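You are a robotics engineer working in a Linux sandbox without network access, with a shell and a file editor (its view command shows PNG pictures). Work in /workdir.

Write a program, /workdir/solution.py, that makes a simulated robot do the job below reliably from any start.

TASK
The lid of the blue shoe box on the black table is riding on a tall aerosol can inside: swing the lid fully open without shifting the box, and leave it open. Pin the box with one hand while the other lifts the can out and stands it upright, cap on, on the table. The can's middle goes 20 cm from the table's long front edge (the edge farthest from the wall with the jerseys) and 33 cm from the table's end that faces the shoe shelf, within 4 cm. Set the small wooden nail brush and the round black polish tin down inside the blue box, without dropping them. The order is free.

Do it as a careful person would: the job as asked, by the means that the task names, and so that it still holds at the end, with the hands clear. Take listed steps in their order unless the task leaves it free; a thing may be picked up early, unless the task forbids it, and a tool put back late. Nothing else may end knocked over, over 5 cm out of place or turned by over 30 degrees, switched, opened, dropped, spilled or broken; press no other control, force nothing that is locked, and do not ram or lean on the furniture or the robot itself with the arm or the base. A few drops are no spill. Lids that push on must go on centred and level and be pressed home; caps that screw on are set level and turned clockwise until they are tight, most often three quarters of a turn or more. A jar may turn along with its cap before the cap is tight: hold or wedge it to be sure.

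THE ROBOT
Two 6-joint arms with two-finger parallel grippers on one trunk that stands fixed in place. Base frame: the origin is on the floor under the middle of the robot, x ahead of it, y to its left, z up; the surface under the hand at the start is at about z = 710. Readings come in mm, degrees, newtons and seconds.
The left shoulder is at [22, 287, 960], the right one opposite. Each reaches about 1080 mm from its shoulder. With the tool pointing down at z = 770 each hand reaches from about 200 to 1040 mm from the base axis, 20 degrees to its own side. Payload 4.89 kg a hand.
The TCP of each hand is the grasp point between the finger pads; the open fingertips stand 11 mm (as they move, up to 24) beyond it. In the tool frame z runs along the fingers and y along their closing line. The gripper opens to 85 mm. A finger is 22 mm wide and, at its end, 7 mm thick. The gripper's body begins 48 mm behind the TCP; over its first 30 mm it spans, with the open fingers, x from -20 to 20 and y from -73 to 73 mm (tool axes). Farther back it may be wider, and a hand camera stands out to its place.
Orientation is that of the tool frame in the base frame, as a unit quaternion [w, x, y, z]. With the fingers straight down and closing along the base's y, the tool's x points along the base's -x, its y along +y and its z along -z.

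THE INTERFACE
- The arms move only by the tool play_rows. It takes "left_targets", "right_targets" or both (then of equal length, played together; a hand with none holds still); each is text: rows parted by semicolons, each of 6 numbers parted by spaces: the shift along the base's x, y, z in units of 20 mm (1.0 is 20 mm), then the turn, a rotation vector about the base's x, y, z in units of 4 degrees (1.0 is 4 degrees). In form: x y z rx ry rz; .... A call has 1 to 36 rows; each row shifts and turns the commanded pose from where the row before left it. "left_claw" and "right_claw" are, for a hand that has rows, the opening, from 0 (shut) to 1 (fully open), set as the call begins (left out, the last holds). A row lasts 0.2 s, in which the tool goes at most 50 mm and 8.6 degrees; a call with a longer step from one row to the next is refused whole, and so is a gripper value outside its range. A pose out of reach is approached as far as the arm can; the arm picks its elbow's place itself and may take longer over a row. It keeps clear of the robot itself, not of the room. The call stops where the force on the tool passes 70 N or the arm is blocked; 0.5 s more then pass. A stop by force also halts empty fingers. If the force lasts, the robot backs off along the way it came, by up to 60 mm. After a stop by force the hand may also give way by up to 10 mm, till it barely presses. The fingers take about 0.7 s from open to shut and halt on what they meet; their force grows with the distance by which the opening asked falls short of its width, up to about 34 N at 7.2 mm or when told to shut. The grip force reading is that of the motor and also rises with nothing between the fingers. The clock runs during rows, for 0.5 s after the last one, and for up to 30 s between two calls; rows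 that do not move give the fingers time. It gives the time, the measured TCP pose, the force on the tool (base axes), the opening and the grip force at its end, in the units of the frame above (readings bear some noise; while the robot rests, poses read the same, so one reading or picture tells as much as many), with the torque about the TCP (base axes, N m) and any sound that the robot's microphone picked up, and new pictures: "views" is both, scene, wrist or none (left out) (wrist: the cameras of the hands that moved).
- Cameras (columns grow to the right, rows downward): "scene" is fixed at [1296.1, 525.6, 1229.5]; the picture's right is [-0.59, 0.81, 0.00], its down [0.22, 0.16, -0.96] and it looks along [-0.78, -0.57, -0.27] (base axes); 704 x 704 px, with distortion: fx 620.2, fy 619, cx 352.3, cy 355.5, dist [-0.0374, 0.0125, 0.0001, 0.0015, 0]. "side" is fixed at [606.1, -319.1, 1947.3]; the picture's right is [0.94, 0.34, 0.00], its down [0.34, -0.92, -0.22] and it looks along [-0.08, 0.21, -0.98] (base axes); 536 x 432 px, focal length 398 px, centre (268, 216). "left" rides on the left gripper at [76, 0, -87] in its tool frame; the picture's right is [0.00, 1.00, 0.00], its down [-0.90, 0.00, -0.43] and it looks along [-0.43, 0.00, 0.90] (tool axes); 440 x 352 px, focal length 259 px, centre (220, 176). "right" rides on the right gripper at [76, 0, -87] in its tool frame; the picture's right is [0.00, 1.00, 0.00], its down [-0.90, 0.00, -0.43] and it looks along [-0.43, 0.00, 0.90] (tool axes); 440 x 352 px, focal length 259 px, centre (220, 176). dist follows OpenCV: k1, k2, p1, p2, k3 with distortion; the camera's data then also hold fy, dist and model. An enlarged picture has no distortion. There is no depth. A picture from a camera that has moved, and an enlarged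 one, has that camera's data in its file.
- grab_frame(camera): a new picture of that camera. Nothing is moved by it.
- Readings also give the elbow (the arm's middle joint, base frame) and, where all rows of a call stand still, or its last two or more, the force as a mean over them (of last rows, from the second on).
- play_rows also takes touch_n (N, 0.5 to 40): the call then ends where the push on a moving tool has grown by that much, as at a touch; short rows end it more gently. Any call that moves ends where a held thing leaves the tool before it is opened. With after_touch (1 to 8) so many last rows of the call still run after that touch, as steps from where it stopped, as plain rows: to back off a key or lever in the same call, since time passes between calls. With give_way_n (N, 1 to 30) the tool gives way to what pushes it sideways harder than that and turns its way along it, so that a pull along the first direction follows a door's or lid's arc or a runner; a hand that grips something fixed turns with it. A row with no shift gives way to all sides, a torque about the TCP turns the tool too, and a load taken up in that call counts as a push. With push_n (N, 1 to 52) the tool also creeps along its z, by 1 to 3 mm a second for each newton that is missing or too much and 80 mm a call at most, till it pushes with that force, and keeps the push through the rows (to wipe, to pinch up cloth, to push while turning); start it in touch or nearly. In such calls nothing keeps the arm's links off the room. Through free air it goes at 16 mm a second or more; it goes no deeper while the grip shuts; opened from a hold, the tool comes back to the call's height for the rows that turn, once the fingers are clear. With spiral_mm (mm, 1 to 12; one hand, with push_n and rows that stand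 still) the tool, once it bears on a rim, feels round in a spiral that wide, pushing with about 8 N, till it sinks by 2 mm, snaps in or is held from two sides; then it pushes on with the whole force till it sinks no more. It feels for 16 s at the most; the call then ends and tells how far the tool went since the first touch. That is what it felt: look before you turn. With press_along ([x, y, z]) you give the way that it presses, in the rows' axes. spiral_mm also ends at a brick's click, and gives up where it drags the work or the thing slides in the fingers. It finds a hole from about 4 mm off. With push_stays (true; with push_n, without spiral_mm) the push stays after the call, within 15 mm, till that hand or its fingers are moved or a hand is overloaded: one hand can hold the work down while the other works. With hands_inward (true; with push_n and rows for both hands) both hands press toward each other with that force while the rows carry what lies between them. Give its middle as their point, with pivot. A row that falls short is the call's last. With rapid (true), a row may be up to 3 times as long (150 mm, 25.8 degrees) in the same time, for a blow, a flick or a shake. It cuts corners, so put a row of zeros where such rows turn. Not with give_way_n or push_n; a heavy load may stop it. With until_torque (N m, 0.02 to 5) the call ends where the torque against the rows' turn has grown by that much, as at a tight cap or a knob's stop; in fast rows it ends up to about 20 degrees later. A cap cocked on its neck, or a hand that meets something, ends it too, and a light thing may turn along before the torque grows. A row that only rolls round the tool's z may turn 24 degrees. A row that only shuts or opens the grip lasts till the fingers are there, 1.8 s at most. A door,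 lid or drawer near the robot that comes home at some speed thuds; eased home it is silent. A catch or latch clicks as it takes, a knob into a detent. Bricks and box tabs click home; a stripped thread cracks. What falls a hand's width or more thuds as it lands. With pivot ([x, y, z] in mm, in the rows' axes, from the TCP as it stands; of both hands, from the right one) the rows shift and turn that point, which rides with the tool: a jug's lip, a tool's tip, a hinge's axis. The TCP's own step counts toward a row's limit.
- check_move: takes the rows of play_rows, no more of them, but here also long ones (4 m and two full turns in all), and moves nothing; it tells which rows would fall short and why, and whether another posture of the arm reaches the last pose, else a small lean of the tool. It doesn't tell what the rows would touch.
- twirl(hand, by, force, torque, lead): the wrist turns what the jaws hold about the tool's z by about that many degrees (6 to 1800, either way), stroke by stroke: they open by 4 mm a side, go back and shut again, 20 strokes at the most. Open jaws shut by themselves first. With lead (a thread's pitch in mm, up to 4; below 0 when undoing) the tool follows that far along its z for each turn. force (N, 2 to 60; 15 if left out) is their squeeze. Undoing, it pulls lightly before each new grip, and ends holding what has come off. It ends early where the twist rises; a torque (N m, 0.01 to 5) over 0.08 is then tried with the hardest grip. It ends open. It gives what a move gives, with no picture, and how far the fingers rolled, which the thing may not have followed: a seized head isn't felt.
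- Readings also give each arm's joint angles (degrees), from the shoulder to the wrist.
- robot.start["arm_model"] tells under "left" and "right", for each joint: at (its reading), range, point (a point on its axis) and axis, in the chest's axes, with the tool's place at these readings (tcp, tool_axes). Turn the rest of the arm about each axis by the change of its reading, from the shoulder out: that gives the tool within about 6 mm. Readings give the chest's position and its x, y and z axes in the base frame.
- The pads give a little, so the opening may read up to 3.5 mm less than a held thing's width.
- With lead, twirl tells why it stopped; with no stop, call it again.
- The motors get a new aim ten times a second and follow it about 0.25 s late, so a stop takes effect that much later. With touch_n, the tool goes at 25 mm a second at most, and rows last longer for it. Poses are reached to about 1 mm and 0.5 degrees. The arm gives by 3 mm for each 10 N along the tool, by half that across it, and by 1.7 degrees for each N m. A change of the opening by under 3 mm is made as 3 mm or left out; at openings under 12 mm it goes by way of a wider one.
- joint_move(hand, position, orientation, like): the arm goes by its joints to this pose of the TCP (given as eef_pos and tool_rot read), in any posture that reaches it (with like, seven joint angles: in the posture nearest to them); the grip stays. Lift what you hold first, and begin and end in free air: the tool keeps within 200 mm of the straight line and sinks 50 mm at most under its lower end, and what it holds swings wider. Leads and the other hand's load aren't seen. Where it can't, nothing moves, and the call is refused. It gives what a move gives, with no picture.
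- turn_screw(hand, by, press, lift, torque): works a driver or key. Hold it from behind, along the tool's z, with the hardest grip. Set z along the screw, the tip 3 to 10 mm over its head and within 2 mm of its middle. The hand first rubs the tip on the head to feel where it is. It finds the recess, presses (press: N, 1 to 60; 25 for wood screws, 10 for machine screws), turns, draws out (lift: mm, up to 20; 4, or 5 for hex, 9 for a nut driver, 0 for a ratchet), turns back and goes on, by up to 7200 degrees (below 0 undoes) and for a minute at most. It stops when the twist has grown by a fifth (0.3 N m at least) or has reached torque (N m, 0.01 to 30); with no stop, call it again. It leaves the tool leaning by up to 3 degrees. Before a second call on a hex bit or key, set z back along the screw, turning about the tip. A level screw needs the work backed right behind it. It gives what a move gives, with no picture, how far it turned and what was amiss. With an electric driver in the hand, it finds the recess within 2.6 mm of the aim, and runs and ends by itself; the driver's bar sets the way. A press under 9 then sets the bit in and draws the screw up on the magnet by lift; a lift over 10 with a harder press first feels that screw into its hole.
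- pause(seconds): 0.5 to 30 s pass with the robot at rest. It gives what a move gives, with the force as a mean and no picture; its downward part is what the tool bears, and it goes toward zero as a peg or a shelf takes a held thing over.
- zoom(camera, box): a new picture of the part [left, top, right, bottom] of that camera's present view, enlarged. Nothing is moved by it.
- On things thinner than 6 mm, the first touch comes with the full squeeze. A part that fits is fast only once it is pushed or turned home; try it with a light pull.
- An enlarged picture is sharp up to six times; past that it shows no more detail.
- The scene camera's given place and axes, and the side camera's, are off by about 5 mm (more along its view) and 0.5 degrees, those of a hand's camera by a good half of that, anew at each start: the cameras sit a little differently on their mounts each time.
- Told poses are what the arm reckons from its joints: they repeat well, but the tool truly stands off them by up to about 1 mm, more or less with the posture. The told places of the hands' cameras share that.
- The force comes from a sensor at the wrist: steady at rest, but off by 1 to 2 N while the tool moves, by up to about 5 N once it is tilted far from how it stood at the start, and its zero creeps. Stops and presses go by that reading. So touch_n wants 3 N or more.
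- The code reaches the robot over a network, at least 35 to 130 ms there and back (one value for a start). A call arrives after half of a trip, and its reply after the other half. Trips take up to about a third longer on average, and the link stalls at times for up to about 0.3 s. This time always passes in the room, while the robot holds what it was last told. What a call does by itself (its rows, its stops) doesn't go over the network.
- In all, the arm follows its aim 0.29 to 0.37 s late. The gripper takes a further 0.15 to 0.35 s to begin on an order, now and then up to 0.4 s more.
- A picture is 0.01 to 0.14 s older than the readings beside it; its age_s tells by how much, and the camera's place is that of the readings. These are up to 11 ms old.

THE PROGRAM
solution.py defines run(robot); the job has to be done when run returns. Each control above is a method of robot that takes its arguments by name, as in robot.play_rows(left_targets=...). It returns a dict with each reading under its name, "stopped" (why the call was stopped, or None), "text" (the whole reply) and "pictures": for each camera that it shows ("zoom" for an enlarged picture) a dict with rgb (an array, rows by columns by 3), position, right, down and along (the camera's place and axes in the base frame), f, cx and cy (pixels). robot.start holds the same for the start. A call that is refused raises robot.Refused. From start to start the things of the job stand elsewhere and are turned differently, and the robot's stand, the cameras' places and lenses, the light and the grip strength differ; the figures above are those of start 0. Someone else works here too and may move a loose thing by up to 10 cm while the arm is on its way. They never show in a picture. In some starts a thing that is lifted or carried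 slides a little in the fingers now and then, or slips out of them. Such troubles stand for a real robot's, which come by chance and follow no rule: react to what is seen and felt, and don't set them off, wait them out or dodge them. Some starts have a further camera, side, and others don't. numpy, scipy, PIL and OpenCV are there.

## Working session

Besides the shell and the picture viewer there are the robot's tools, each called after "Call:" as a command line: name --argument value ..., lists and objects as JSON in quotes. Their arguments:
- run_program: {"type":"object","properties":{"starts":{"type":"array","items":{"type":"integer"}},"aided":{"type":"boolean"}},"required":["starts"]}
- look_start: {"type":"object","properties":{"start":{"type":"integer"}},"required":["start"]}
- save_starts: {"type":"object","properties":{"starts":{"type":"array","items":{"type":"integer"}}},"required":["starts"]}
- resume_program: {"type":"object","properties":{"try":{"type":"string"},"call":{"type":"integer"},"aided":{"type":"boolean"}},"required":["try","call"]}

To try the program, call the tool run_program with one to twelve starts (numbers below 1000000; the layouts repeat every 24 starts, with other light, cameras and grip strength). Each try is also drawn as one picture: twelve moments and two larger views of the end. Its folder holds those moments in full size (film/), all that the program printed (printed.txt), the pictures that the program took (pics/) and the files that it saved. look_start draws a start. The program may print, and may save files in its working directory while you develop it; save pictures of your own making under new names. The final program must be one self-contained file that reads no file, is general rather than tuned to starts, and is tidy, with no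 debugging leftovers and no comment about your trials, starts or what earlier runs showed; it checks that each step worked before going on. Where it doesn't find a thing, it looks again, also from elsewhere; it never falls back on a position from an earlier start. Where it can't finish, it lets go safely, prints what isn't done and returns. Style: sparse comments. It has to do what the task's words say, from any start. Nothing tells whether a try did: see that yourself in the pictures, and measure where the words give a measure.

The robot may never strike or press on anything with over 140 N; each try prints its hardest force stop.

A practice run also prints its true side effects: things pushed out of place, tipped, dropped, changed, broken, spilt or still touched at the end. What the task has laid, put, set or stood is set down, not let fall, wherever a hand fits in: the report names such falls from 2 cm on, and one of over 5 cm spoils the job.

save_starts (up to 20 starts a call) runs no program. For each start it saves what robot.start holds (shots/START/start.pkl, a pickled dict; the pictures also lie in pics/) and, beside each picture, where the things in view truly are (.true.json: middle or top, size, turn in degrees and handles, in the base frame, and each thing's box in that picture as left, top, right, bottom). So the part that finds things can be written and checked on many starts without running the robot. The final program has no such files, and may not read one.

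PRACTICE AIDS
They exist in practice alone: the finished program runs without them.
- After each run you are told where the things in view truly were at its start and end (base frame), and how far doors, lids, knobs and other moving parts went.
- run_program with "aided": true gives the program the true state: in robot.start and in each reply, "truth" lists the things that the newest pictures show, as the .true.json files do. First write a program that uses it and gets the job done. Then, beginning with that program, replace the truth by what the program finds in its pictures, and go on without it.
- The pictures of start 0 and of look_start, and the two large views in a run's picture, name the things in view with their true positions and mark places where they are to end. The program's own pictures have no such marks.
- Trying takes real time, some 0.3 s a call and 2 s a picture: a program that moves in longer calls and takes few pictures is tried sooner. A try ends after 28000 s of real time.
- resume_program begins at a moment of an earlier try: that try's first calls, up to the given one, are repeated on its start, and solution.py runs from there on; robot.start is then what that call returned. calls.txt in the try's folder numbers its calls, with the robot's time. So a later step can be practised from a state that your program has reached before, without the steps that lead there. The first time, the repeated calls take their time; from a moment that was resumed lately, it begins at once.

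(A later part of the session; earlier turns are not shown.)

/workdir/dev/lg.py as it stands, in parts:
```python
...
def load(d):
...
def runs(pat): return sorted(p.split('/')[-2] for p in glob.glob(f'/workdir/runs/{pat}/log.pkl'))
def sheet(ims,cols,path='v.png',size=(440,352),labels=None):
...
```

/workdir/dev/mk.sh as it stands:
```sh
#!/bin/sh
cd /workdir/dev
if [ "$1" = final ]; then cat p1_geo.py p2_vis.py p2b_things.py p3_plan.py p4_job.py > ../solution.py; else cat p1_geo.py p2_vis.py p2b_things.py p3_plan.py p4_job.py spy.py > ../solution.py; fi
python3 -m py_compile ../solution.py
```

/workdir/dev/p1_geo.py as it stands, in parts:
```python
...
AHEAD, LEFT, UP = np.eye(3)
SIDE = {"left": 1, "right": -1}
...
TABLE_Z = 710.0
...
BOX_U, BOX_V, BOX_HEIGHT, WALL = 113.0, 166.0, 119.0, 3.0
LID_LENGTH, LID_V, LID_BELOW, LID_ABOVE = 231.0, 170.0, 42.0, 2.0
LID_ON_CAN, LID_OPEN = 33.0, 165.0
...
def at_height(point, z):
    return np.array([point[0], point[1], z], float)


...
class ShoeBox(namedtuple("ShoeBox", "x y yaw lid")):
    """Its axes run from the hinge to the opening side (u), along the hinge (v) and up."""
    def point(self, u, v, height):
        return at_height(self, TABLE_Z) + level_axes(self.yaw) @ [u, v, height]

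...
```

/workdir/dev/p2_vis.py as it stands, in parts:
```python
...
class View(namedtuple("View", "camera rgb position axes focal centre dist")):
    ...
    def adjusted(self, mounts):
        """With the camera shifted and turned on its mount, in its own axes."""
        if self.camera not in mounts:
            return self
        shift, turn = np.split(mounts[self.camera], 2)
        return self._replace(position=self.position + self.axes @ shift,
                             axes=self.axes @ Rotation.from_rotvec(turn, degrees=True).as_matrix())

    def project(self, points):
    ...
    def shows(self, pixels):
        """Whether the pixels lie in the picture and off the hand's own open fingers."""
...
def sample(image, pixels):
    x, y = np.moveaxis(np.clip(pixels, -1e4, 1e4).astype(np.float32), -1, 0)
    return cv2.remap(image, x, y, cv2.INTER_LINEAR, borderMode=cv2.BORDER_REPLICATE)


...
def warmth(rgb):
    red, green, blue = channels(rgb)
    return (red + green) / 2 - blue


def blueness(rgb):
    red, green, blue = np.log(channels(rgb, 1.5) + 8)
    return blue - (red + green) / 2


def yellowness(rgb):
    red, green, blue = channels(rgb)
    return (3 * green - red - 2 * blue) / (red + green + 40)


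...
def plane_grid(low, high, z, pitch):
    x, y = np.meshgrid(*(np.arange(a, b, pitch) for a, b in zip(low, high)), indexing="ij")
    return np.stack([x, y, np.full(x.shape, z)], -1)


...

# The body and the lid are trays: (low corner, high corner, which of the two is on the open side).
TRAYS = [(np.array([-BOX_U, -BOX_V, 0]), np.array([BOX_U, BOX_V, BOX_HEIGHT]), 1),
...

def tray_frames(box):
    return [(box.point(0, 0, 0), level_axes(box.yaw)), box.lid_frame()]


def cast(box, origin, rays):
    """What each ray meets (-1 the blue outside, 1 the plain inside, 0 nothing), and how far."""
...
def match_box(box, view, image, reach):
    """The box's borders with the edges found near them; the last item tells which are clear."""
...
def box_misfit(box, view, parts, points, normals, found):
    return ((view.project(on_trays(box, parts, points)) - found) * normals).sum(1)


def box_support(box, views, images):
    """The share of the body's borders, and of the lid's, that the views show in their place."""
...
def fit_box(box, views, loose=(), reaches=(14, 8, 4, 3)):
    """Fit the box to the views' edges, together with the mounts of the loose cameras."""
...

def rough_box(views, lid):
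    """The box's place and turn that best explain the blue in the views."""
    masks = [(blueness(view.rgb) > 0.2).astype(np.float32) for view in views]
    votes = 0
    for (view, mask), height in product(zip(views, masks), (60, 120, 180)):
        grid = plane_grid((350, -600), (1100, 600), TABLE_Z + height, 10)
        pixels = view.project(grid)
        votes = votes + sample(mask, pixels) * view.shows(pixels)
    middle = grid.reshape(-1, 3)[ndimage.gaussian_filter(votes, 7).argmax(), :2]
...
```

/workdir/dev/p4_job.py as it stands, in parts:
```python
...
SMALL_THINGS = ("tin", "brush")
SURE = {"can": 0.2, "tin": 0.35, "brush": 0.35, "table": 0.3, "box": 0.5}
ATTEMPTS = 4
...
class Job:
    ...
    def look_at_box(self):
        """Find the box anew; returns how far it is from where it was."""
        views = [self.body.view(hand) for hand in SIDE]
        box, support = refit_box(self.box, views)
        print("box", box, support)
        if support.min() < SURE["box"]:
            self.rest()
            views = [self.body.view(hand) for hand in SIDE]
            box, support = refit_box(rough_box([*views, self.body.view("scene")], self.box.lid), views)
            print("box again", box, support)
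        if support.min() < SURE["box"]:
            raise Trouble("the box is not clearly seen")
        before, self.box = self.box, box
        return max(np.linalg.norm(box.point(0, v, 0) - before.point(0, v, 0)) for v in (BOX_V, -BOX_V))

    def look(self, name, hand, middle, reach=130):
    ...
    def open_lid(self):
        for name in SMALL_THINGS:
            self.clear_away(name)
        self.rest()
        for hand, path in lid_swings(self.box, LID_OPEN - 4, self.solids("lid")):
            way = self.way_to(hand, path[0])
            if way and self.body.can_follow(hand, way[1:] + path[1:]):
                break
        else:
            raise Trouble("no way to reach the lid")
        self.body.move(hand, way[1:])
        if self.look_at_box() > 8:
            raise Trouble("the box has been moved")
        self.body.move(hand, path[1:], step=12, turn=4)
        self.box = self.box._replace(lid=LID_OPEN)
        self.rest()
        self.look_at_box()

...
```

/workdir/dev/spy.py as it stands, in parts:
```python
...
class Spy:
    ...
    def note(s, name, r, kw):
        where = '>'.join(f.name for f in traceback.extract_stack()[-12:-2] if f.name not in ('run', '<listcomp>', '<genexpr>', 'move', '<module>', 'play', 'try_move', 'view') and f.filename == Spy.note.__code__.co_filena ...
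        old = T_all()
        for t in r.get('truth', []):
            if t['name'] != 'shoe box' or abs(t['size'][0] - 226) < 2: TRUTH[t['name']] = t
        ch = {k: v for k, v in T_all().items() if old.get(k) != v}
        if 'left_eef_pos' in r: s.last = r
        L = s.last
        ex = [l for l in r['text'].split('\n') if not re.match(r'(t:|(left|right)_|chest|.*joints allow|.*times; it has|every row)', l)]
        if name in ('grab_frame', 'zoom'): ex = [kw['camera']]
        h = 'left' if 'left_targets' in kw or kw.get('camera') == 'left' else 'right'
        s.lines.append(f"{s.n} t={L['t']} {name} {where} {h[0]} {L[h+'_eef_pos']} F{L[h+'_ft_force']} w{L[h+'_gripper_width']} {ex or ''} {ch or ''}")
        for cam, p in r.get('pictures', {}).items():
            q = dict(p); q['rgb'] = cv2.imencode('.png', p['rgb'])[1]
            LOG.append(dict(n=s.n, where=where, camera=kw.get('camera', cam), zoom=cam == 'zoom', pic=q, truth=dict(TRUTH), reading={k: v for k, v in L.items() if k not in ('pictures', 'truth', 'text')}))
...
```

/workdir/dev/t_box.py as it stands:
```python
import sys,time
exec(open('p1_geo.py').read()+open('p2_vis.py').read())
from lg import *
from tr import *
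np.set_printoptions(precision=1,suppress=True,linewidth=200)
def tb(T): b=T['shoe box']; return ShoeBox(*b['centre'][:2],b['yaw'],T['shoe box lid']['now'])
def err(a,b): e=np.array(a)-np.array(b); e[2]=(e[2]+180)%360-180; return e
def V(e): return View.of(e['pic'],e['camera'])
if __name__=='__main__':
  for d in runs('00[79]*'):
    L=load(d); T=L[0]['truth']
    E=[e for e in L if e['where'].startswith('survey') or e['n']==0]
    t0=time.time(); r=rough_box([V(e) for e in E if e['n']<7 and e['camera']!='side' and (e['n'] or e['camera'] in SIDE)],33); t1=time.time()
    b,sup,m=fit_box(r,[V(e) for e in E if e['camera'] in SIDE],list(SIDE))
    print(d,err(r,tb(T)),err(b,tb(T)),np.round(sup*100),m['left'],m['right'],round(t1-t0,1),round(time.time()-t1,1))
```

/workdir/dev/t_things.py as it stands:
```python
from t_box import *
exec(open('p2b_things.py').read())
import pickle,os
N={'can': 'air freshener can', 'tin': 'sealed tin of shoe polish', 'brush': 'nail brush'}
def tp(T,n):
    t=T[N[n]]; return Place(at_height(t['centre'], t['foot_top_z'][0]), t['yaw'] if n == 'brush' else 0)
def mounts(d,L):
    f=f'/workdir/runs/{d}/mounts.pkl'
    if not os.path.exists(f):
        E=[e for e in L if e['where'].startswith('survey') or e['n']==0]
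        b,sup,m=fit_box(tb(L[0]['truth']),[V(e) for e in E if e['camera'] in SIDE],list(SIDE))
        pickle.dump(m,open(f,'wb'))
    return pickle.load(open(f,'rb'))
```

View /workdir/dev/v.png

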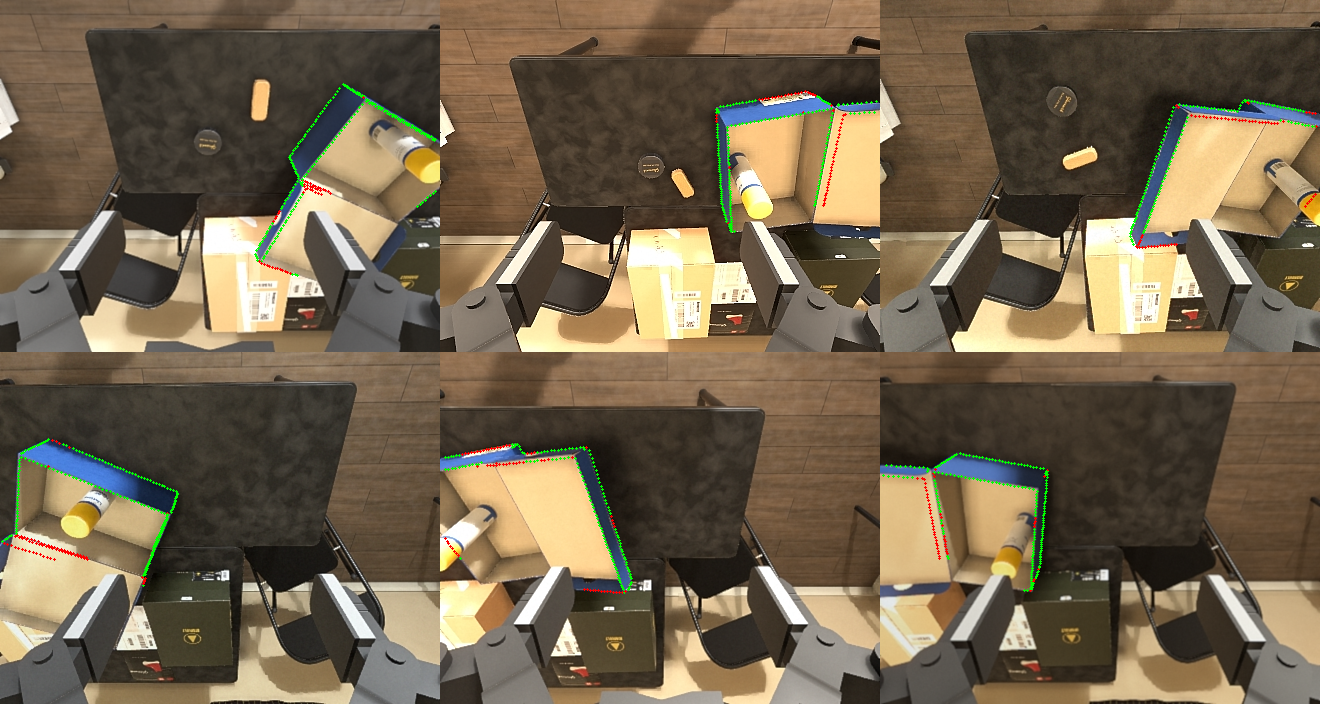

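```bash
cd /workdir/dev; python3 - <<'E'
s=open('p2_vis.py').read()
a=s.index('# The body and the lid are trays'); b=s.index('def tray_frames')
s=s[:a]+'''# The body and the lid are trays between two corners; a face is (tray, axis, low or high side).
TRAYS = np.array([[[-BOX_U, -BOX_V, 0], [BOX_U, BOX_V, BOX_HEIGHT]],
                  [[0, -LID_V, -LID_BELOW], [LID_LENGTH, LID_V, LID_ABOVE]]])
OPEN_FACES = [(0, 2, 1), (1, 2, 0), (1, 0, 0)]
FACES = [face for face in product((0, 1), (0, 1, 2), (0, 1)) if face not in OPEN_FACES]


'''+s[b:]
a=s.index('def rough_box')
s=s[:a]+'''def colour_probes(views, middle):
    """For each view, rays around the box and how blue and how plain they are."""
    probes = []
    for view in views:
        target = at_height(middle, TABLE_Z + BOX_HEIGHT)
        scale = view.focal / np.linalg.norm(target - view.position)
        pixels = view.project(target) + plane_grid((-392, -392), (393, 393), 0, 14)[..., :2] * scale
        shown = view.shows(pixels)
        if shown.any():
            blue = sample(blueness(view.rgb), pixels)[shown] > 0.2
            plain = sample(warmth(view.rgb), pixels)[shown] > 25
            probes.append((view.position, view.rays(pixels[shown]), blue - 0.4, (plain - 0.6) / 2))
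    return probes


def agreement(box, probes):
    total = 0
    for origin, rays, blue, plain in probes:
        met, _ = cast(box, origin, rays)
        total += blue[met < 0].sum() + plain[met > 0].sum()
    return total


def rough_box(views, lid):
    """The box's place and turn that best explain the colours in the views."""
    votes = 0
    for view, height in product(views, (60, 120, 180)):
        grid = plane_grid((350, -600), (1100, 600), TABLE_Z + height, 10)
        pixels = view.project(grid)
        votes = votes + 1.0 * (sample(blueness(view.rgb), pixels) > 0.2) * view.shows(pixels)
    middle = grid.reshape(-1, 3)[ndimage.gaussian_filter(votes, 7).argmax(), :2]
    probes = colour_probes(views, middle)

    def climb(box, steps):
        score = agreement(box, probes)
        for step in steps:
            for change in np.vstack([np.eye(3, 4), -np.eye(3, 4)]) * [step, step, step / 4, 0]:
                trial = ShoeBox(*(box + change))
                score, box = max((score, box), (agreement(trial, probes), trial))
        return score, box

    starts = sorted(climb(ShoeBox(*middle, yaw, lid), (32, 32, 16)) for yaw in range(0, 360, 30))
    return max(climb(box, (16, 16, 8, 8, 4)) for _, box in starts[-3:])[1]


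def refit_box(box, views):
    """The box near its last place, with its lid at whatever angle, and the views' support."""
    probes, images = colour_probes(views, box), [warmth(view.rgb) for view in views]
    box = max((box._replace(lid=lid) for lid in range(0, 171, 5)), key=lambda box: agreement(box, probes))
    box = max((box._replace(lid=box.lid + change) for change in range(-16, 17, 2)),
              key=lambda box: box_support(box, views, images)[1])
    return fit_box(box, views, reaches=(8, 4, 3))[:2]
'''
open('p2_vis.py','w').write(s)
E
cat > t_dims.py <<'E'
from t_things import *
# fit tray dims jointly over runs with the true box pose
data=[]
for d in runs(sys.argv[1]):
    L=load(d); m=mounts(d,L)
    for e in L:
        if e['camera'] in SIDE and not e['zoom'] and (e['where'].startswith('survey') or e['where'] in ('swing_lid','')) and e['reading'][e['camera']+'_gripper_width']>80:
            data.append((d,V(e),warmth(e['pic']['rgb']),tb(e['truth']),m))
keys=sorted({(d,v.camera) for d,v,*_ in data}); M=np.array([[m[c] for dd,v,w,b,m in data if dd==d][0] for d,c in keys])
def adj(parts,pts,q):
    p=pts.copy(); lid=parts>0
    p[~lid,0]+=np.sign(p[~lid,0])*q[0]; p[~lid,1]+=np.sign(p[~lid,1])*q[1]; p[~lid,2]+=np.where(p[~lid,2]>60,q[2],q[7])
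    p[lid,0]+=np.where(p[lid,0]>100,q[3],q[8]); p[lid,1]+=np.sign(p[lid,1])*q[4]; p[lid,2]+=np.where(p[lid,2]>-20,q[5],-q[6])
    return p
ms=[]
for d,v,w,b,m in data:
    *mt,clear=match_box(b,v.adjusted(m),w,4); ms.append([x[clear] for x in mt])
def res(x):
    q=x[:9]; MM=x[9:].reshape(-1,6); out=[]
    for (d,v,w,b,m),mt in zip(data,ms):
        out.append(box_misfit(b,v.adjusted({v.camera:MM[keys.index((d,v.camera))]}),mt[0],adj(mt[0],mt[1],q),mt[2],mt[3]))
    off=np.concatenate(out); return np.r_[np.sign(off)*.8*np.sqrt(np.log1p((off/.8)**2)),(MM/np.repeat([3,.3],3)).ravel()]
r=least_squares(res,np.r_[np.zeros(9),M.ravel()],max_nfev=12)
print('dU dV dH dLen dLidV dAbove dBelow dFoot dHinge',r.x[:9]); np.set_printoptions(precision=2); MM=r.x[9:].reshape(-1,6); print(MM.mean(0),MM.std(0),r.cost,(res(np.r_[np.zeros(9),M.ravel()])**2).sum()/2)
E
python3 t_dims.py '00[79]*'
```

```text
dU dV dH dLen dLidV dAbove dBelow dFoot dHinge [ 0.8 -0.3 -0.9 -0.8  1.2 -0.5 -1.3  2.7 -2. ]
[ 1.35  1.4  -1.35  0.08 -0.02 -0.07] [1.89 1.96 3.07 0.18 0.25 0.2 ] 4343.174808830579 5687.566231431694
```

```bash
cd /workdir/dev; sed -i 's/= 231.0, 170.0, 42.0, 2.0/= 230.0, 171.0, 41.0, 2.0/' p1_geo.py; rm -f ../runs/*/mounts.pkl; python3 - <<'E'
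s=open('p4_job.py').read()
s=s.replace('''        """Find the box anew; returns how far it is from where it was."""''','''        """Find the box and its lid anew; False if the box is not where it was."""''')
s=s.replace('''        before, self.box = self.box, box
        return max(np.linalg.norm(box.point(0, v, 0) - before.point(0, v, 0)) for v in (BOX_V, -BOX_V))
''','''        stayed = all(np.linalg.norm(box.point(0, v, 0) - self.box.point(0, v, 0)) < 8
                     for v in (BOX_V, -BOX_V))
        self.box = self.box._replace(lid=box.lid) if stayed else box
        return stayed
''').replace("if self.look_at_box() > 8:","if not self.look_at_box():").replace('"box": 0.5}','"box": 0.4}')
open('p4_job.py','w').write(s)
E
./mk.sh; python3 t_box.py; python3 - <<'E'
from t_things import *
for d in runs('00[79]*'):
    L=load(d); m=mounts(d,L)
    E=[e for e in L if e['where']=='swing_lid' and e['camera'] in SIDE]
    for pr in (E[:2],E[2:4]):
        t0=time.time(); b,s=refit_box(tb(L[0]['truth']),[V(e).adjusted(m) for e in pr]); print(d,err(b,tb(pr[-1]['truth'])),np.round(s*100),round(time.time()-t0,1),end=' | ')
    print()
E
```

```text
007_start3 [-8.   0.   0.  -0.3] [-0.7 -1.3 -0.1 -0.6] [80. 96.] [ 2.1 -2.8 -0.9  0.  -0.1 -0.2] [ 2.6  0.9 -1.8  0.1  0.2 -0.1] 0.6 1.0
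009_start1 [-3.  -4.   1.  -0.3] [-0.6 -1.6  0.4 -0.4] [81. 96.] [ 1.1  5.4  4.3  0.  -0.   0.1] [ 5.7 -1.6 -1.4 -0.2 -0.6 -0. ] 0.6 1.1
009_start14 [ 5.  -3.   0.  -0.3] [ 0.6  0.7 -0.2 -0.1] [95. 93.] [ 0.4 -1.5 -4.   0.1  0.2 -0. ] [ 3.1  0.4  0.5  0.3 -0.2 -0.1] 0.6 1.1
009_start20 [ 0.   2.   0.  -0.3] [-0.6 -0.4 -0.3 -0.2] [96. 98.] [ 1.  -2.   1.1 -0.1 -0.2  0.1] [ 2.1  4.7 -0.4  0.1  0.  -0.1] 0.6 1.0
009_start21 [-1.   0.   0.  -0.3] [-0.1  0.1  0.1 -0.7] [80. 94.] [-2.3  0.9 -4.2  0.1  0.2  0.2] [ 2.4  3.3 -0.8  0.2  0.2  0.1] 0.6 1.0
009_start27 [ 0.  -6.  -1.  -0.3] [-0.3 -0.1 -0.2 -0.5] [80. 92.] [ 2.1 -0.   4.4 -0.2  0.1 -0.2] [-0.1  1.5 -5.2  0.1 -0.2 -0.3] 0.6 1.0
009_start4 [-4.   3.  -1.  -0.3] [-1.2  0.1 -0.1 -0.8] [85. 96.] [-1.1 -0.5  2.4  0.1 -0.3 -0.1] [ 4.6 -0.1  2.4 -0.2 -0.2  0.1] 0.6 0.9
007_start3 [ 1.1 -2.  -0.1 -0.3] [74. 86.] 0.2 | 007_start3 [ 1.6 -0.7 -0.2  1.4] [74. 81.] 0.2 | 
009_start1 [-1.5 -1.   0.2  0.1] [86. 85.] 0.2 | 009_start1 [-0.4 -1.3 -0.5 -0. ] [78. 77.] 0.2 | 
009_start14 [ 0.1  0.4 -0.1 33. ] [86. 79.] 0.2 | 009_start14 [ 0.4  1.  -0.5 -0.4] [91. 85.] 0.2 | 
009_start20 [-0.5 -0.6 -0.5  0. ] [92. 91.] 0.2 | 009_start20 [-0.3 -0.4 -0.4  1.4] [95. 64.] 0.2 | 
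009_start21 [-3.8 -1.8  0.9  0.4] [72. 56.] 0.2 | 009_start21 [-0.2 -1.   0.4  0.4] [73. 81.] 0.2 | 
009_start27 [-0.5 -0.5 -0.1  0.1] [81. 89.] 0.1 | 009_start27 [ 2.  -0.2 -0.   1.3] [79. 81.] 0.1 | 
009_start4 [-0.4  0.2  0.  -0.2] [80. 61.] 0.2 | 009_start4 [-0.9  1.1  0.1  0.4] [86. 78.] 0.2 | 
```

Call:
run_program --starts '[21,7,18,0]' --aided true

```text
start 21: the program ran to its end; ended at 255 s after 104 calls; force stops 0; side effects: none; picture: runs/010_start21/film.png
truly, at the start (base frame, mm): shoe box lid middle [672.0, -68.0, 896.0], turned to 33.3 degrees (shut 0.0, open 165.0); shoe box middle [673.0, -72.0, 769.0], turned -80.0 degrees; air freshener can middle [685.0, -136.0, 810.0], turned 10.0 degrees; black table middle [1065.0, -50.0, 355.0], turned -90.0 degrees; nail brush middle [750.0, -288.0, 727.0], turned 28.0 degrees; blue shoe box top [673.0, -72.0, 713.0], turned -80.0 degrees; sealed tin of shoe polish middle [695.0, -381.0, 721.0], turned -87.0 degrees
truly, at the end (base frame, mm): shoe box lid middle [632.0, 159.0, 867.0], turned to 165.0 degrees (shut 0.0, open 165.0); shoe box middle [673.0, -72.0, 769.0], turned -80.0 degrees; air freshener can middle [606.0, 303.0, 807.0], turned 26.0 degrees; black table middle [1065.0, -50.0, 355.0], turned -90.0 degrees; nail brush middle [607.0, -85.0, 730.0], turned 160.0 degrees; blue shoe box top [673.0, -72.0, 713.0], turned -80.0 degrees; sealed tin of shoe polish middle [737.0, -58.0, 724.0], turned -148.0 degrees; lid middle [606.0, 303.0, 900.0], turned 26.0 degrees
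truly, parts that move: shoe box lid turns from 0 (shut) to 165 (open) degrees: 33.3 at the start, 33.3 to 165 on the way, 165 at the end; front short carton flap turns from 0 (shut) to 160 (open) degrees: -0 at the start, -0 to -0 on the way, -0 at the end; left long carton flap turns from 0 (shut) to 160 (open) degrees: 0 at the start, 0 to 0 on the way, 0 at the end; right long carton flap turns from 0 (shut) to 160 (open) degrees: 0 at the start, 0 to 0 on the way, 0 at the end
Trying again, as no way to take the can.
Trying again, as no way to take the can.

start 7: the program ran to its end; ended at 235 s after 97 calls; force stops 0; side effects: none; picture: runs/010_start7/film.png
truly, at the start (base frame, mm): shoe box lid middle [714.0, 147.0, 896.0], turned to 33.3 degrees (shut 0.0, open 165.0); shoe box middle [710.0, 148.0, 769.0], turned 168.0 degrees; air freshener can middle [646.0, 161.0, 810.0], turned -102.0 degrees; black table middle [1065.0, 50.0, 355.0], turned -90.0 degrees; nail brush middle [686.0, -167.0, 727.0], turned 178.0 degrees; sealed tin of shoe polish middle [787.0, -374.0, 721.0], turned 19.0 degrees
truly, at the end (base frame, mm): shoe box lid middle [940.0, 99.0, 867.0], turned to 165.0 degrees (shut 0.0, open 165.0); shoe box middle [710.0, 148.0, 769.0], turned 168.0 degrees; air freshener can middle [601.0, 375.0, 807.0], turned -87.0 degrees; black table middle [1065.0, 50.0, 355.0], turned -90.0 degrees; nail brush middle [717.0, 182.0, 730.0], turned 120.0 degrees; blue shoe box top [710.0, 148.0, 713.0], turned 168.0 degrees; sealed tin of shoe polish middle [694.0, 79.0, 724.0], turned -41.0 degrees; lid middle [601.0, 375.0, 900.0], turned -87.0 degrees
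truly, parts that move: shoe box lid turns from 0 (shut) to 165 (open) degrees: 33.3 at the start, 33.3 to 165 on the way, 165 at the end; front short carton flap turns from 0 (shut) to 160 (open) degrees: -0 at the start, -0 to -0 on the way, -0 at the end; left long carton flap turns from 0 (shut) to 160 (open) degrees: 0 at the start, 0 to 0 on the way, 0 at the end; right long carton flap turns from 0 (shut) to 160 (open) degrees: 0 at the start, 0 to 0 on the way, 0 at the end; shoe box lid turns from 0 (shut) to 165 (open) degrees: 165 at the start, 165 to 165 on the way, 165 at the end; shoe box lid turns from 0 (shut) to 165 (open) degrees: -0 at the start, -0 to -0 on the way, -0 at the end

start 18: the program ran to its end; ended at 237 s after 94 calls; force stops 0; side effects: none; picture: runs/010_start18/film.png
truly, at the start (base frame, mm): shoe box lid middle [662.0, 109.0, 896.0], turned to 33.3 degrees (shut 0.0, open 165.0); shoe box middle [666.0, 108.0, 769.0], turned -19.0 degrees; air freshener can middle [728.0, 87.0, 810.0], turned 71.0 degrees; black table middle [1015.0, 50.0, 355.0], turned -90.0 degrees; nail brush middle [833.0, -203.0, 727.0], turned -97.0 degrees; blue shoe box top [666.0, 108.0, 713.0], turned -19.0 degrees; sealed tin of shoe polish middle [661.0, -234.0, 721.0], turned 8.0 degrees
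truly, at the end (base frame, mm): shoe box lid middle [443.0, 183.0, 867.0], turned to 165.0 degrees (shut 0.0, open 165.0); shoe box middle [666.0, 108.0, 769.0], turned -19.0 degrees; air freshener can middle [557.0, 375.0, 807.0], turned 71.0 degrees; black table middle [1015.0, 50.0, 355.0], turned -90.0 degrees; nail brush middle [727.0, 162.0, 730.0], turned -120.0 degrees; blue shoe box top [666.0, 108.0, 713.0], turned -19.0 degrees; sealed tin of shoe polish middle [643.0, 40.0, 724.0], turned -72.0 degrees; lid middle [557.0, 375.0, 900.0], turned 71.0 degrees
truly, parts that move: shoe box lid turns from 0 (shut) to 165 (open) degrees: 33.3 at the start, 33.3 to 165 on the way, 165 at the end; shoe box lid turns from 0 (shut) to 165 (open) degrees: 33.3 at the start, 33.3 to 165 on the way, 165 at the end; shoe box lid turns from 0 (shut) to 165 (open) degrees: -0 at the start, -0 to -0 on the way, -0 at the end; front short carton flap turns from 0 (shut) to 160 (open) degrees: -0 at the start, -0 to -0 on the way, -0 at the end; left long carton flap turns from 0 (shut) to 160 (open) degrees: 0 at the start, 0 to 0 on the way, 0 at the end; right long carton flap turns from 0 (shut) to 160 (open) degrees: 0 at the start, 0 to 0 on the way, 0 at the end

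start 0: the program ran to its end; ended at 286 s after 112 calls; force stops 0; side effects: none; picture: runs/010_start0/film.png
truly, at the start (base frame, mm): shoe box lid middle [668.0, 10.0, 896.0], turned to 33.3 degrees (shut 0.0, open 165.0); shoe box middle [667.0, 14.0, 769.0], turned 109.0 degrees; air freshener can middle [646.0, 76.0, 810.0], turned -161.0 degrees; black table middle [1015.0, -50.0, 355.0], turned -90.0 degrees; nail brush middle [764.0, -445.0, 727.0], turned -80.0 degrees; sealed tin of shoe polish middle [713.0, -328.0, 721.0], turned 40.0 degrees; lid middle [646.0, 76.0, 903.0], turned -161.0 degrees
truly, at the end (base frame, mm): shoe box lid middle [746.0, -209.0, 867.0], turned to 165.0 degrees (shut 0.0, open 165.0); shoe box middle [668.0, 13.0, 769.0], turned 109.0 degrees; air freshener can middle [558.0, 279.0, 807.0], turned -161.0 degrees; black table middle [1015.0, -50.0, 355.0], turned -90.0 degrees; nail brush middle [602.0, -5.0, 730.0], turned -120.0 degrees; blue shoe box top [668.0, 13.0, 713.0], turned 109.0 degrees; sealed tin of shoe polish middle [730.0, 38.0, 724.0], turned 21.0 degrees; lid middle [558.0, 279.0, 900.0], turned -161.0 degrees
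truly, parts that move: shoe box lid turns from 0 (shut) to 165 (open) degrees: 33.3 at the start, 33.3 to 165 on the way, 165 at the end; front short carton flap turns from 0 (shut) to 160 (open) degrees: -0 at the start, -0 to -0 on the way, -0 at the end; left long carton flap turns from 0 (shut) to 160 (open) degrees: 0 at the start, 0 to 0 on the way, 0 at the end; right long carton flap turns from 0 (shut) to 160 (open) degrees: 0 at the start, 0 to 0 on the way, 0 at the end; shoe box lid turns from 0 (shut) to 165 (open) degrees: 165 at the start, 165 to 165 on the way, 165 at the end; shoe box lid turns from 0 (shut) to 165 (open) degrees: -0 at the start, -0 to -0 on the way, -0 at the end
```

```bash
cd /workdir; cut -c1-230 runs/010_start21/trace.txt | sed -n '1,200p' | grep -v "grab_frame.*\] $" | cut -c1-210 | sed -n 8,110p
```

```text
12 t=27.5 play_rows survey>rest>travel l [400.8, 360.4, 1279.9] F[0.6, -0.2, -0.4] w85.3  
13 t=32.9 play_rows survey r [557.9, -137.7, 1143.8] F[-0.1, -0.3, 0.3] w85.3  
15 t=37.6 play_rows survey r [557.4, -138.0, 1143.9] F[-0.5, 0.0, 0.3] w85.3  
17 t=42.3 play_rows survey r [559.2, -138.0, 1143.8] F[-0.7, 0.5, -0.5] w85.3  
19 t=46.3 play_rows survey>rest>travel r [399.4, -359.5, 1279.5] F[-0.1, 0.8, 0.0] w85.3  
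   >> surveyed ShoeBox(x=672.48, y=-71.75, yaw=280.10, lid=32.78) [0.8 0.9] Place(foot=array([632., -48., 710.]), yaw=0.0)
   >> look tin 0.86 Place(foot=array([ 693.3, -380.4,  710. ]), yaw=-0.0)
   >> look brush 0.65 Place(foot=array([ 743.3, -288.4,  710. ]), yaw=26.0)
22 t=46.3 check_move open_lid>can_follow r [399.4, -359.5, 1279.5] F[-0.1, 0.8, 0.0] w85.3  
23 t=60.0 play_rows open_lid r [477.0, -143.3, 932.7] F[-1.0, -1.5, -0.6] w85.3  
   >> box ShoeBox(x=668.34, y=-75.04, yaw=281.31, lid=33.84) [0.7 0.6]
26 t=68.4 play_rows open_lid r [482.1, 85.0, 998.8] F[-0.2, -1.7, -0.5] w85.3  {'lid': 116.5}
27 t=73.4 play_rows open_lid r [430.5, 144.0, 926.6] F[-0.2, -1.4, -0.8] w85.3  {'lid': 165.0}
28 t=79.0 play_rows open_lid>rest>travel r [398.7, -360.2, 1279.3] F[0.3, 0.6, -0.3] w85.3  
   >> box ShoeBox(x=672.34, y=-72.36, yaw=280.43, lid=165.18) [0.7 0.8]
   >> look can 0.09 Place(foot=array([514., 111., 710.]), yaw=0)
   >> look can 0.24 Place(foot=array([ 964., -380.,  710.]), yaw=0)
   >> Trying again, as no way to take the can.
   >> box ShoeBox(x=672.30, y=-72.42, yaw=280.40, lid=165.18) [0.7 0.8]
   >> look can 0.03 Place(foot=array([883., 308., 710.]), yaw=0)
   >> look can 0.31 Place(foot=array([ 958., -237.,  710.]), yaw=0)
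   >> Trying again, as no way to take the can.
   >> box ShoeBox(x=672.36, y=-72.43, yaw=280.39, lid=165.23) [0.7 0.8]
   >> look can 0.11 Place(foot=array([504., 110., 710.]), yaw=0)
   >> look can 0.19 Place(foot=array([ 964., -380.,  710.]), yaw=0)
41 t=92.4 play_rows move_can>search r [535.9, -126.2, 1089.8] F[-0.2, -0.2, 0.6] w85.3  
   >> look can 0.12 Place(foot=array([801.6,  24. , 713. ]), yaw=0)
43 t=95.1 play_rows move_can>search r [669.9, -97.6, 1089.8] F[0.0, 0.6, 0.0] w85.3  
   >> look can 0.39 Place(foot=array([ 689.4, -136.5,  713. ]), yaw=0)
45 t=100.1 play_rows move_can>search>rest>travel r [399.5, -359.4, 1280.1] F[0.2, 0.6, 0.0] w85.3  
46 t=104.7 play_rows move_can>pin_box>travel r [558.8, -205.2, 973.7] F[0.7, 0.2, 0.6] w85.3  
47 t=107.5 play_rows move_can>pin_box>set_opening r [558.7, -205.3, 973.8] F[0.5, 0.1, 0.7] w0.0  
48 t=109.3 play_rows move_can>pin_box r [558.7, -205.0, 868.2] F[-0.2, 0.6, 0.6] w0.0  
49 t=110.4 play_rows move_can>pin_box>lower r [558.6, -205.2, 864.1] F[0.0, 0.8, 0.7] w0.0  
50 t=113.8 play_rows move_can>pin_box>lower r [559.3, -205.1, 852.4] F[-0.3, 0.4, 1.9] w0.0 ["stopped in row 14 (right hand): the force on the tool changed by as much as was asked; the commanded pose now lies o
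   >> pin -1.28
51 t=116.2 play_rows move_can>pin_box r [559.5, -205.2, 851.7] F[-1.6, -0.2, 7.7] w0.0  
52 t=122.6 play_rows move_can>travel l [722.2, -81.4, 893.1] F[-1.5, 2.5, 0.8] w85.3  
   >> look can 0.71 Place(foot=array([ 686.4, -135.5,  713. ]), yaw=0)
54 t=125.2 play_rows move_can l [686.3, -136.1, 854.5] F[-1.4, 2.8, 1.0] w85.3  
55 t=127.8 play_rows move_can>grasp>set_opening l [686.0, -135.8, 854.8] F[-1.2, 3.0, 1.3] w56.8  {'can': ((685, -136, 811), 11, 0)}
56 t=131.5 play_rows move_can l [687.2, -135.2, 1113.0] F[-1.5, 2.1, -2.7] w56.8  {'can': ((686, -136, 1069), 11, 1)}
57 t=137.1 play_rows move_can l [606.4, 303.4, 1110.9] F[-1.3, 2.0, -2.3] w56.8  {'can': ((606, 303, 1067), 26, 1)}
58 t=140.2 play_rows move_can>set_down l [607.5, 304.5, 890.8] F[-1.3, 2.1, -1.7] w56.8  {'can': ((607, 304, 847), 26, 1)}
59 t=142.4 play_rows move_can>set_down>lower l [607.2, 304.1, 861.0] F[-1.4, 2.0, -1.6] w56.8  {'can': ((606, 303, 817), 26, 1)}
60 t=145.4 play_rows move_can>set_down>lower l [606.2, 304.4, 851.7] F[-1.1, 1.5, 0.6] w56.8 ["stopped in row 11 (left hand): the force on the tool changed by as much as was asked; the commanded pose now lies o
   >> lowered 0.70
61 t=147.7 play_rows move_can>set_down>set_opening l [607.0, 304.3, 852.0] F[-1.4, 1.9, 1.0] w84.8  {'can': ((606, 303, 807), 26, 0)}
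62 t=150.1 play_rows move_can l [623.1, 366.1, 891.9] F[-1.3, 2.1, 0.6] w84.8  
   >> look can 0.58 Place(foot=array([607., 304., 710.]), yaw=0)
64 t=152.3 play_rows move_can r [558.6, -205.0, 971.1] F[0.1, 0.6, 0.0] w0.0  
65 t=155.3 play_rows move_can>set_opening r [558.5, -205.0, 971.1] F[0.0, 0.8, -0.2] w85.3  
66 t=159.9 play_rows pack>search>rest>travel l [399.2, 360.3, 1279.3] F[1.0, 0.6, -0.6] w84.8  
67 t=164.2 play_rows pack>search>rest>travel r [399.5, -359.5, 1280.3] F[0.0, 0.1, -0.2] w85.3  
   >> look tin 0.87 Place(foot=array([ 693.3, -380.4,  710. ]), yaw=-0.0)
   >> pick tin Grip(hand='right', turn=45, tilt=0, lean=0)
69 t=169.8 play_rows pack>bring>pick>close_in>travel r [693.0, -381.2, 898.8] F[-0.3, 0.9, 0.0] w85.3  
   >> look tin 0.52 Place(foot=array([ 700.5, -380.8,  710. ]), yaw=-0.0)
71 t=172.0 play_rows pack>bring>pick>close_in r [700.5, -380.7, 778.6] F[0.4, 0.3, 0.3] w85.3  
   >> look tin 0.7 Place(foot=array([ 699.5, -379.8,  710. ]), yaw=-0.0)
73 t=175.3 play_rows pack>bring>pick>close_in r [699.7, -379.6, 728.6] F[0.3, 1.3, -0.1] w85.3  
74 t=177.7 play_rows pack>bring>pick>grasp>set_opening r [699.7, -379.6, 729.0] F[0.3, 1.2, 0.2] w73.6  {'tin': ((696, -382, 722), -88, 0)}
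75 t=180.7 play_rows pack>bring>pick r [699.3, -380.5, 899.2] F[0.3, 0.1, -1.3] w73.6  {'tin': ((696, -383, 892), -88, 1)}
76 t=185.2 play_rows pack>bring>travel r [741.4, -58.2, 900.3] F[-0.1, 0.9, -0.3] w73.6  {'tin': ((736, -56, 893), -148, 0)}
77 t=187.5 play_rows pack>bring>set_down r [741.3, -60.0, 772.3] F[0.2, 0.3, -1.0] w73.6  {'tin': ((736, -58, 765), -148, 0)}
78 t=189.9 play_rows pack>bring>set_down>lower r [741.7, -59.7, 740.9] F[0.1, 0.4, -0.8] w73.6  {'tin': ((736, -58, 734), -148, 1)}
79 t=192.7 play_rows pack>bring>set_down>lower r [741.7, -59.7, 732.1] F[0.2, 0.9, -0.2] w73.6 ["stopped in row 11 (right hand): the force on the tool changed by as much as was asked; the commanded pose now lie
   >> lowered 0.48
80 t=195.1 play_rows pack>bring>set_down>set_opening r [741.6, -59.7, 732.1] F[0.2, 0.7, -0.3] w85.3  
81 t=197.8 play_rows pack>bring r [741.3, -59.4, 901.3] F[0.3, 0.4, -0.3] w85.3  
   >> look tin 0.87 Place(foot=array([739.7, -60.5, 713. ]), yaw=-0.0)
83 t=203.6 play_rows pack>search>rest>travel r [399.1, -359.6, 1279.2] F[0.2, 0.0, -0.5] w85.3  
   >> look brush 0.65 Place(foot=array([ 743.3, -289.7,  710. ]), yaw=29.0)
   >> pick brush Grip(hand='right', turn=0, tilt=0, lean=0)
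85 t=211.9 play_rows pack>bring>pick>close_in>travel r [742.5, -289.4, 906.2] F[0.1, 0.6, -0.2] w85.3  
   >> look brush 0.77 Place(foot=array([ 752.9, -288.8,  710. ]), yaw=28.0)
87 t=215.4 play_rows pack>bring>pick>close_in>set_opening r [742.5, -289.4, 906.2] F[0.2, 0.3, 0.1] w65.9  
88 t=217.3 play_rows pack>bring>pick>close_in r [753.3, -289.2, 786.9] F[-0.2, 0.4, 0.2] w65.9  
   >> look brush 0.75 Place(foot=array([ 753.8, -288.5,  710. ]), yaw=29.0)
90 t=221.5 play_rows pack>bring>pick>close_in r [753.9, -288.0, 737.1] F[0.1, 0.4, 0.3] w65.9  
91 t=223.8 play_rows pack>bring>pick>grasp>set_opening r [753.8, -288.1, 737.2] F[0.4, 0.8, -0.4] w35.6  {'brush': ((751, -289, 727), 29, 0)}
92 t=226.8 play_rows pack>bring>pick r [753.6, -288.2, 907.1] F[0.2, 0.4, -1.0] w35.6  {'brush': ((750, -289, 897), 29, 0)}
93 t=232.4 play_rows pack>bring>travel r [604.1, -84.6, 909.0] F[0.7, 0.2, -0.6] w35.6  {'brush': ((607, -85, 899), 160, 1)}
94 t=234.8 play_rows pack>bring>set_down r [603.1, -84.3, 779.7] F[-0.2, 0.5, -0.5] w35.6  {'brush': ((606, -85, 770), 160, 1)}
95 t=236.9 play_rows pack>bring>set_down>lower r [603.8, -84.4, 749.8] F[0.1, 0.9, -0.7] w35.6  {'brush': ((607, -85, 740), 160, 0)}
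96 t=239.9 play_rows pack>bring>set_down>lower r [603.9, -84.1, 740.2] F[0.0, 0.6, 0.4] w35.6 ["stopped in row 12 (right hand): the force on the tool changed by as much as was asked; the commanded pose now lies
   >> lowered 0.29
97 t=242.5 play_rows pack>bring>set_down>set_opening r [604.0, -84.1, 740.3] F[-0.1, 0.4, 0.3] w66.4  
98 t=245.2 play_rows pack>bring r [603.6, -84.4, 909.0] F[0.2, 0.3, 0.2] w66.4  
99 t=247.6 play_rows pack>bring>set_opening r [603.5, -84.3, 909.0] F[0.2, 0.5, 0.5] w85.3  
   >> look brush 0.51 Place(foot=array([604.6, -86.4, 713. ]), yaw=160.5)
101 t=254.6 play_rows rest>travel r [399.7, -359.5, 1281.3] F[0.2, 0.3, -0.5] w85.3  
   >> box ShoeBox(x=672.62, y=-72.33, yaw=280.46, lid=165.19) [0.7 0.8]
   >> look can 0.49 Place(foot=array([612., 303., 710.]), yaw=0)
```

```bash
cd /workdir; for s in 7 18 0; do echo == $s; grep ">>" runs/010_start$s/trace.txt | sed 's/Place(foot=array(//; s/ShoeBox//; s/   >> //; s/  */ /g' | cut -c1-90 | tr '\n' ';'; echo; done
```

```text
== 7
survey (x=707.86, y=146.33, yaw=168.16, lid=33.43) [1. 0.9] 0.55 [632., 52., 710.]), yaw=0;surveyed (x=708.55, y=148.00, yaw=168.22, lid=33.30) [1. 0.9] [628., 52., 710.]), yaw=0.0);look tin 0.82 [ 781.3, -373.7, 710. ]), yaw=-0.0);look brush 0.49 [ 678. , -171.2, 710. ]), yaw=177.5);box (x=708.96, y=147.51, yaw=167.85, lid=33.19) [0.9 0.8];box (x=708.60, y=147.56, yaw=168.00, lid=176.53) [1. 0.9];look can 0.67 [647., 160., 713.]), yaw=0);pin -0.88;look can 0.58 [649., 163., 713.]), yaw=0);lowered -0.20;look can 0.51 [603., 377., 710.]), yaw=0);look tin 0.81 [ 782. , -373.7, 710. ]), yaw=-0.0);pick tin Grip(hand='right', turn=0, tilt=0, lean=0);look tin 0.85 [ 787. , -372.1, 710. ]), yaw=-0.0);look tin 0.14 [ 819.3, -320.5, 710. ]), yaw=-0.0);pick tin Grip(hand='right',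 turn=0, tilt=0, lean=0);look tin 0.87 [ 829.3, -314.5, 710. ]), yaw=-0.0);pick tin Grip(hand='right', turn=0, tilt=0, lean=0);look tin 0.88 [ 829.6, -314.2, 710. ]), yaw=-0.0);look tin 0.81 [ 829.9, -313.9, 710. ]), yaw=-0.0);lowered 0.18;look tin 0.79 [694. , 81.1, 713. ]), yaw=-0.0);look brush 0.5 [ 677.3, -169. , 710. ]), yaw=171.5);pick brush Grip(hand='right', turn=180, tilt=0, lean=0);look brush 0.69 [ 684.9, -164.7, 710. ]), yaw=1.0);look brush 0.69 [ 684.5, -164.4, 710. ]), yaw=0.0);lowered 0.79;look brush 0.57 [716. , 182.6, 713. ]), yaw=120.0);box (x=708.88, y=147.95, yaw=167.89, lid=167.49) [1. 0.9];look can 0.07 [604., 372., 710.]), yaw=0);
== 18
survey (x=666.52, y=106.29, yaw=341.49, lid=32.18) [0.8 0.9] 0.53 [588., 52., 710.]), yaw=;surveyed (x=665.75, y=107.78, yaw=341.26, lid=32.41) [0.8 0.9] [584., 48., 710.]), yaw=0.0;look tin 0.8 [ 660. , -233.7, 710. ]), yaw=-0.0);look brush 0.46 [ 840.6, -201.1, 710. ]), yaw=82.5);box (x=665.97, y=108.01, yaw=341.45, lid=33.31) [0.6 0.6];box (x=665.30, y=108.60, yaw=341.39, lid=164.94) [0.8 0.8];look can 0.04 [783., 274., 710.]), yaw=0);look can 0.0 [ 923., -332., 710.]), yaw=0);look can 0.64 [729.3, 85.5, 713. ]), yaw=0);pin -0.88;look can 0.72 [728.3, 87.5, 713. ]), yaw=0);lowered 0.39;look can 0.67 [558., 377., 710.]), yaw=0);look tin 0.83 [ 660. , -233.7, 710. ]), yaw=-0.0);pick tin Grip(hand='right', turn=0, tilt=0, lean=0);look tin 0.88 [ 659.6, -236.1, 710. ]), yaw=-0.0);look tin 0.8 [ 658.5, -236.5, 710. ]), yaw=-0.0);lowered 0.68;look tin 0.73 [641.6, 41.1, 713. ]), yaw=-0.0);look brush 0.45 [ 839.9, -202.4, 710. ]), yaw=83.5);pick brush Grip(hand='right', turn=0, tilt=0, lean=24);look brush 0.63 [ 830.2, -206.8, 710. ]), yaw=81.5);look brush 0.59 [ 831.1, -205.9, 710. ]), yaw=81.5);lowered 0.75;look brush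 0.56 [725.7, 161.1, 713. ]), yaw=59.0);box (x=665.31, y=108.46, yaw=341.45, lid=165.02) [0.8 0.8];look can 0.26 [560., 371., 710.]), yaw=0);
== 0
survey (x=661.58, y=10.10, yaw=108.85, lid=32.93) [0.9 0.9] 0.54 [580., -52., 710.]), yaw=;surveyed (x=666.26, y=14.44, yaw=108.75, lid=32.95) [0.9 0.9] [584., -48., 710.]), yaw=0.0;look tin 0.88 [ 710. , -327.1, 710. ]), yaw=-0.0);pick tin Grip(hand='right', turn=0, tilt=0, lean=0);look tin 0.87 [ 715. , -328.1, 710. ]), yaw=-0.0);look tin 0.83 [ 715.3, -328.5, 710. ]), yaw=-0.0);lowered 0.78;look tin 0.87 [ 709.3, -539.7, 710. ]), yaw=-0.0);look brush 0.48 [ 767.3, -443. , 710. ]), yaw=99.5);box (x=666.06, y=14.83, yaw=108.58, lid=33.23) [0.9 0.7];box (x=667.16, y=14.39, yaw=109.24, lid=163.92) [0.9 0.7];look can 0.67 [648., 74., 713.]), yaw=0);pin -0.78;look can 0.66 [646., 76., 713.]), yaw=0);lowered 0.60;look can 0.66 [558., 281., 710.]), yaw=0);look tin 0.89 [ 704.6, -537.7, 710. ]), yaw=-0.0);pick tin Grip(hand='right', turn=0, tilt=0, lean=0);look tin 0.89 [ 708.9, -540.1, 710. ]), yaw=-0.0);look tin 0.81 [ 709.9, -540.5, 710. ]), yaw=-0.0);lowered 0.28;look tin 0.9 [731.5, 37.3, 713. ]), yaw=-0.0);look brush 0.51 [ 766.6, -443. , 710. ]), yaw=99.5);pick brush Grip(hand='right', turn=0, tilt=0, lean=0);look brush 0.72 [ 764.2, -444.7, 710. ]), yaw=99.5);look brush 0.02 [ 774.5, -500.5, 710. ]), yaw=135.0);pick brush Grip(hand='right', turn=0, tilt=0, lean=0);look brush 0.71 [ 761.2, -503.1, 710. ]), yaw=99.5);pick brush Grip(hand='right', turn=180, tilt=0, lean=0);look brush 0.72 [ 763.5, -508.1, 710. ]), yaw=98.5);look brush 0.73 [ 763.1, -509.8, 710. ]), yaw=98.5);lowered -0.80;look brush 0.51 [601. , -8.5, 713. ]), yaw=60.0);box (x=667.40, y=14.14, yaw=109.13, lid=163.78) [0.9 0.7];look can 0.66 [558., 279., 710.]),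 yaw=0);
```

```bash
cd /workdir/dev; python3 - <<'E'
from t_things import *
ims=[];lab=[]
def crop(v,pt,size):
    c=v.project(pt); r=size*259/np.linalg.norm(pt-v.position); return c+plane_grid((-1,-1),(1,1),0,.01)[...,:2].transpose(1,0,2)*r
for d in ('010_start21','010_start7','010_start18'):
    L=load(d); E=[e for e in L if e['where'].startswith('move_can>search')]
    E=E[:2]+E[-1:] if d!='010_start7' else L[-1:]
    for e in E:
        v=V(e); p=tp(e['truth'],'can'); g=crop(v,p.foot+170*UP,90)
        ims+= [sample(v.rgb,g), np.clip(sample(yellowness(v.rgb),g)*400,0,255)]; lab+=[f"{d[9:]} {e['n']}",'']
L=load('010_start21'); e=[e for e in L if e['where'].startswith('move_can>search')][1]; v=V(e); g=crop(v,np.array([964,-300,900.]),150); ims+= [sample(v.rgb,g), np.clip(sample(yellowness(v.rgb),g)*400,0,255)]; lab+=['false','']
for e in L:
    if e['n'] in (70,72): v=V(e); ims.append(sample(v.rgb,crop(v,np.array([695,-381,733.]),55))); lab.append(e['n'])
sheet(ims,9,size=(190,190),labels=lab)
E
```

```text
(no output)
```

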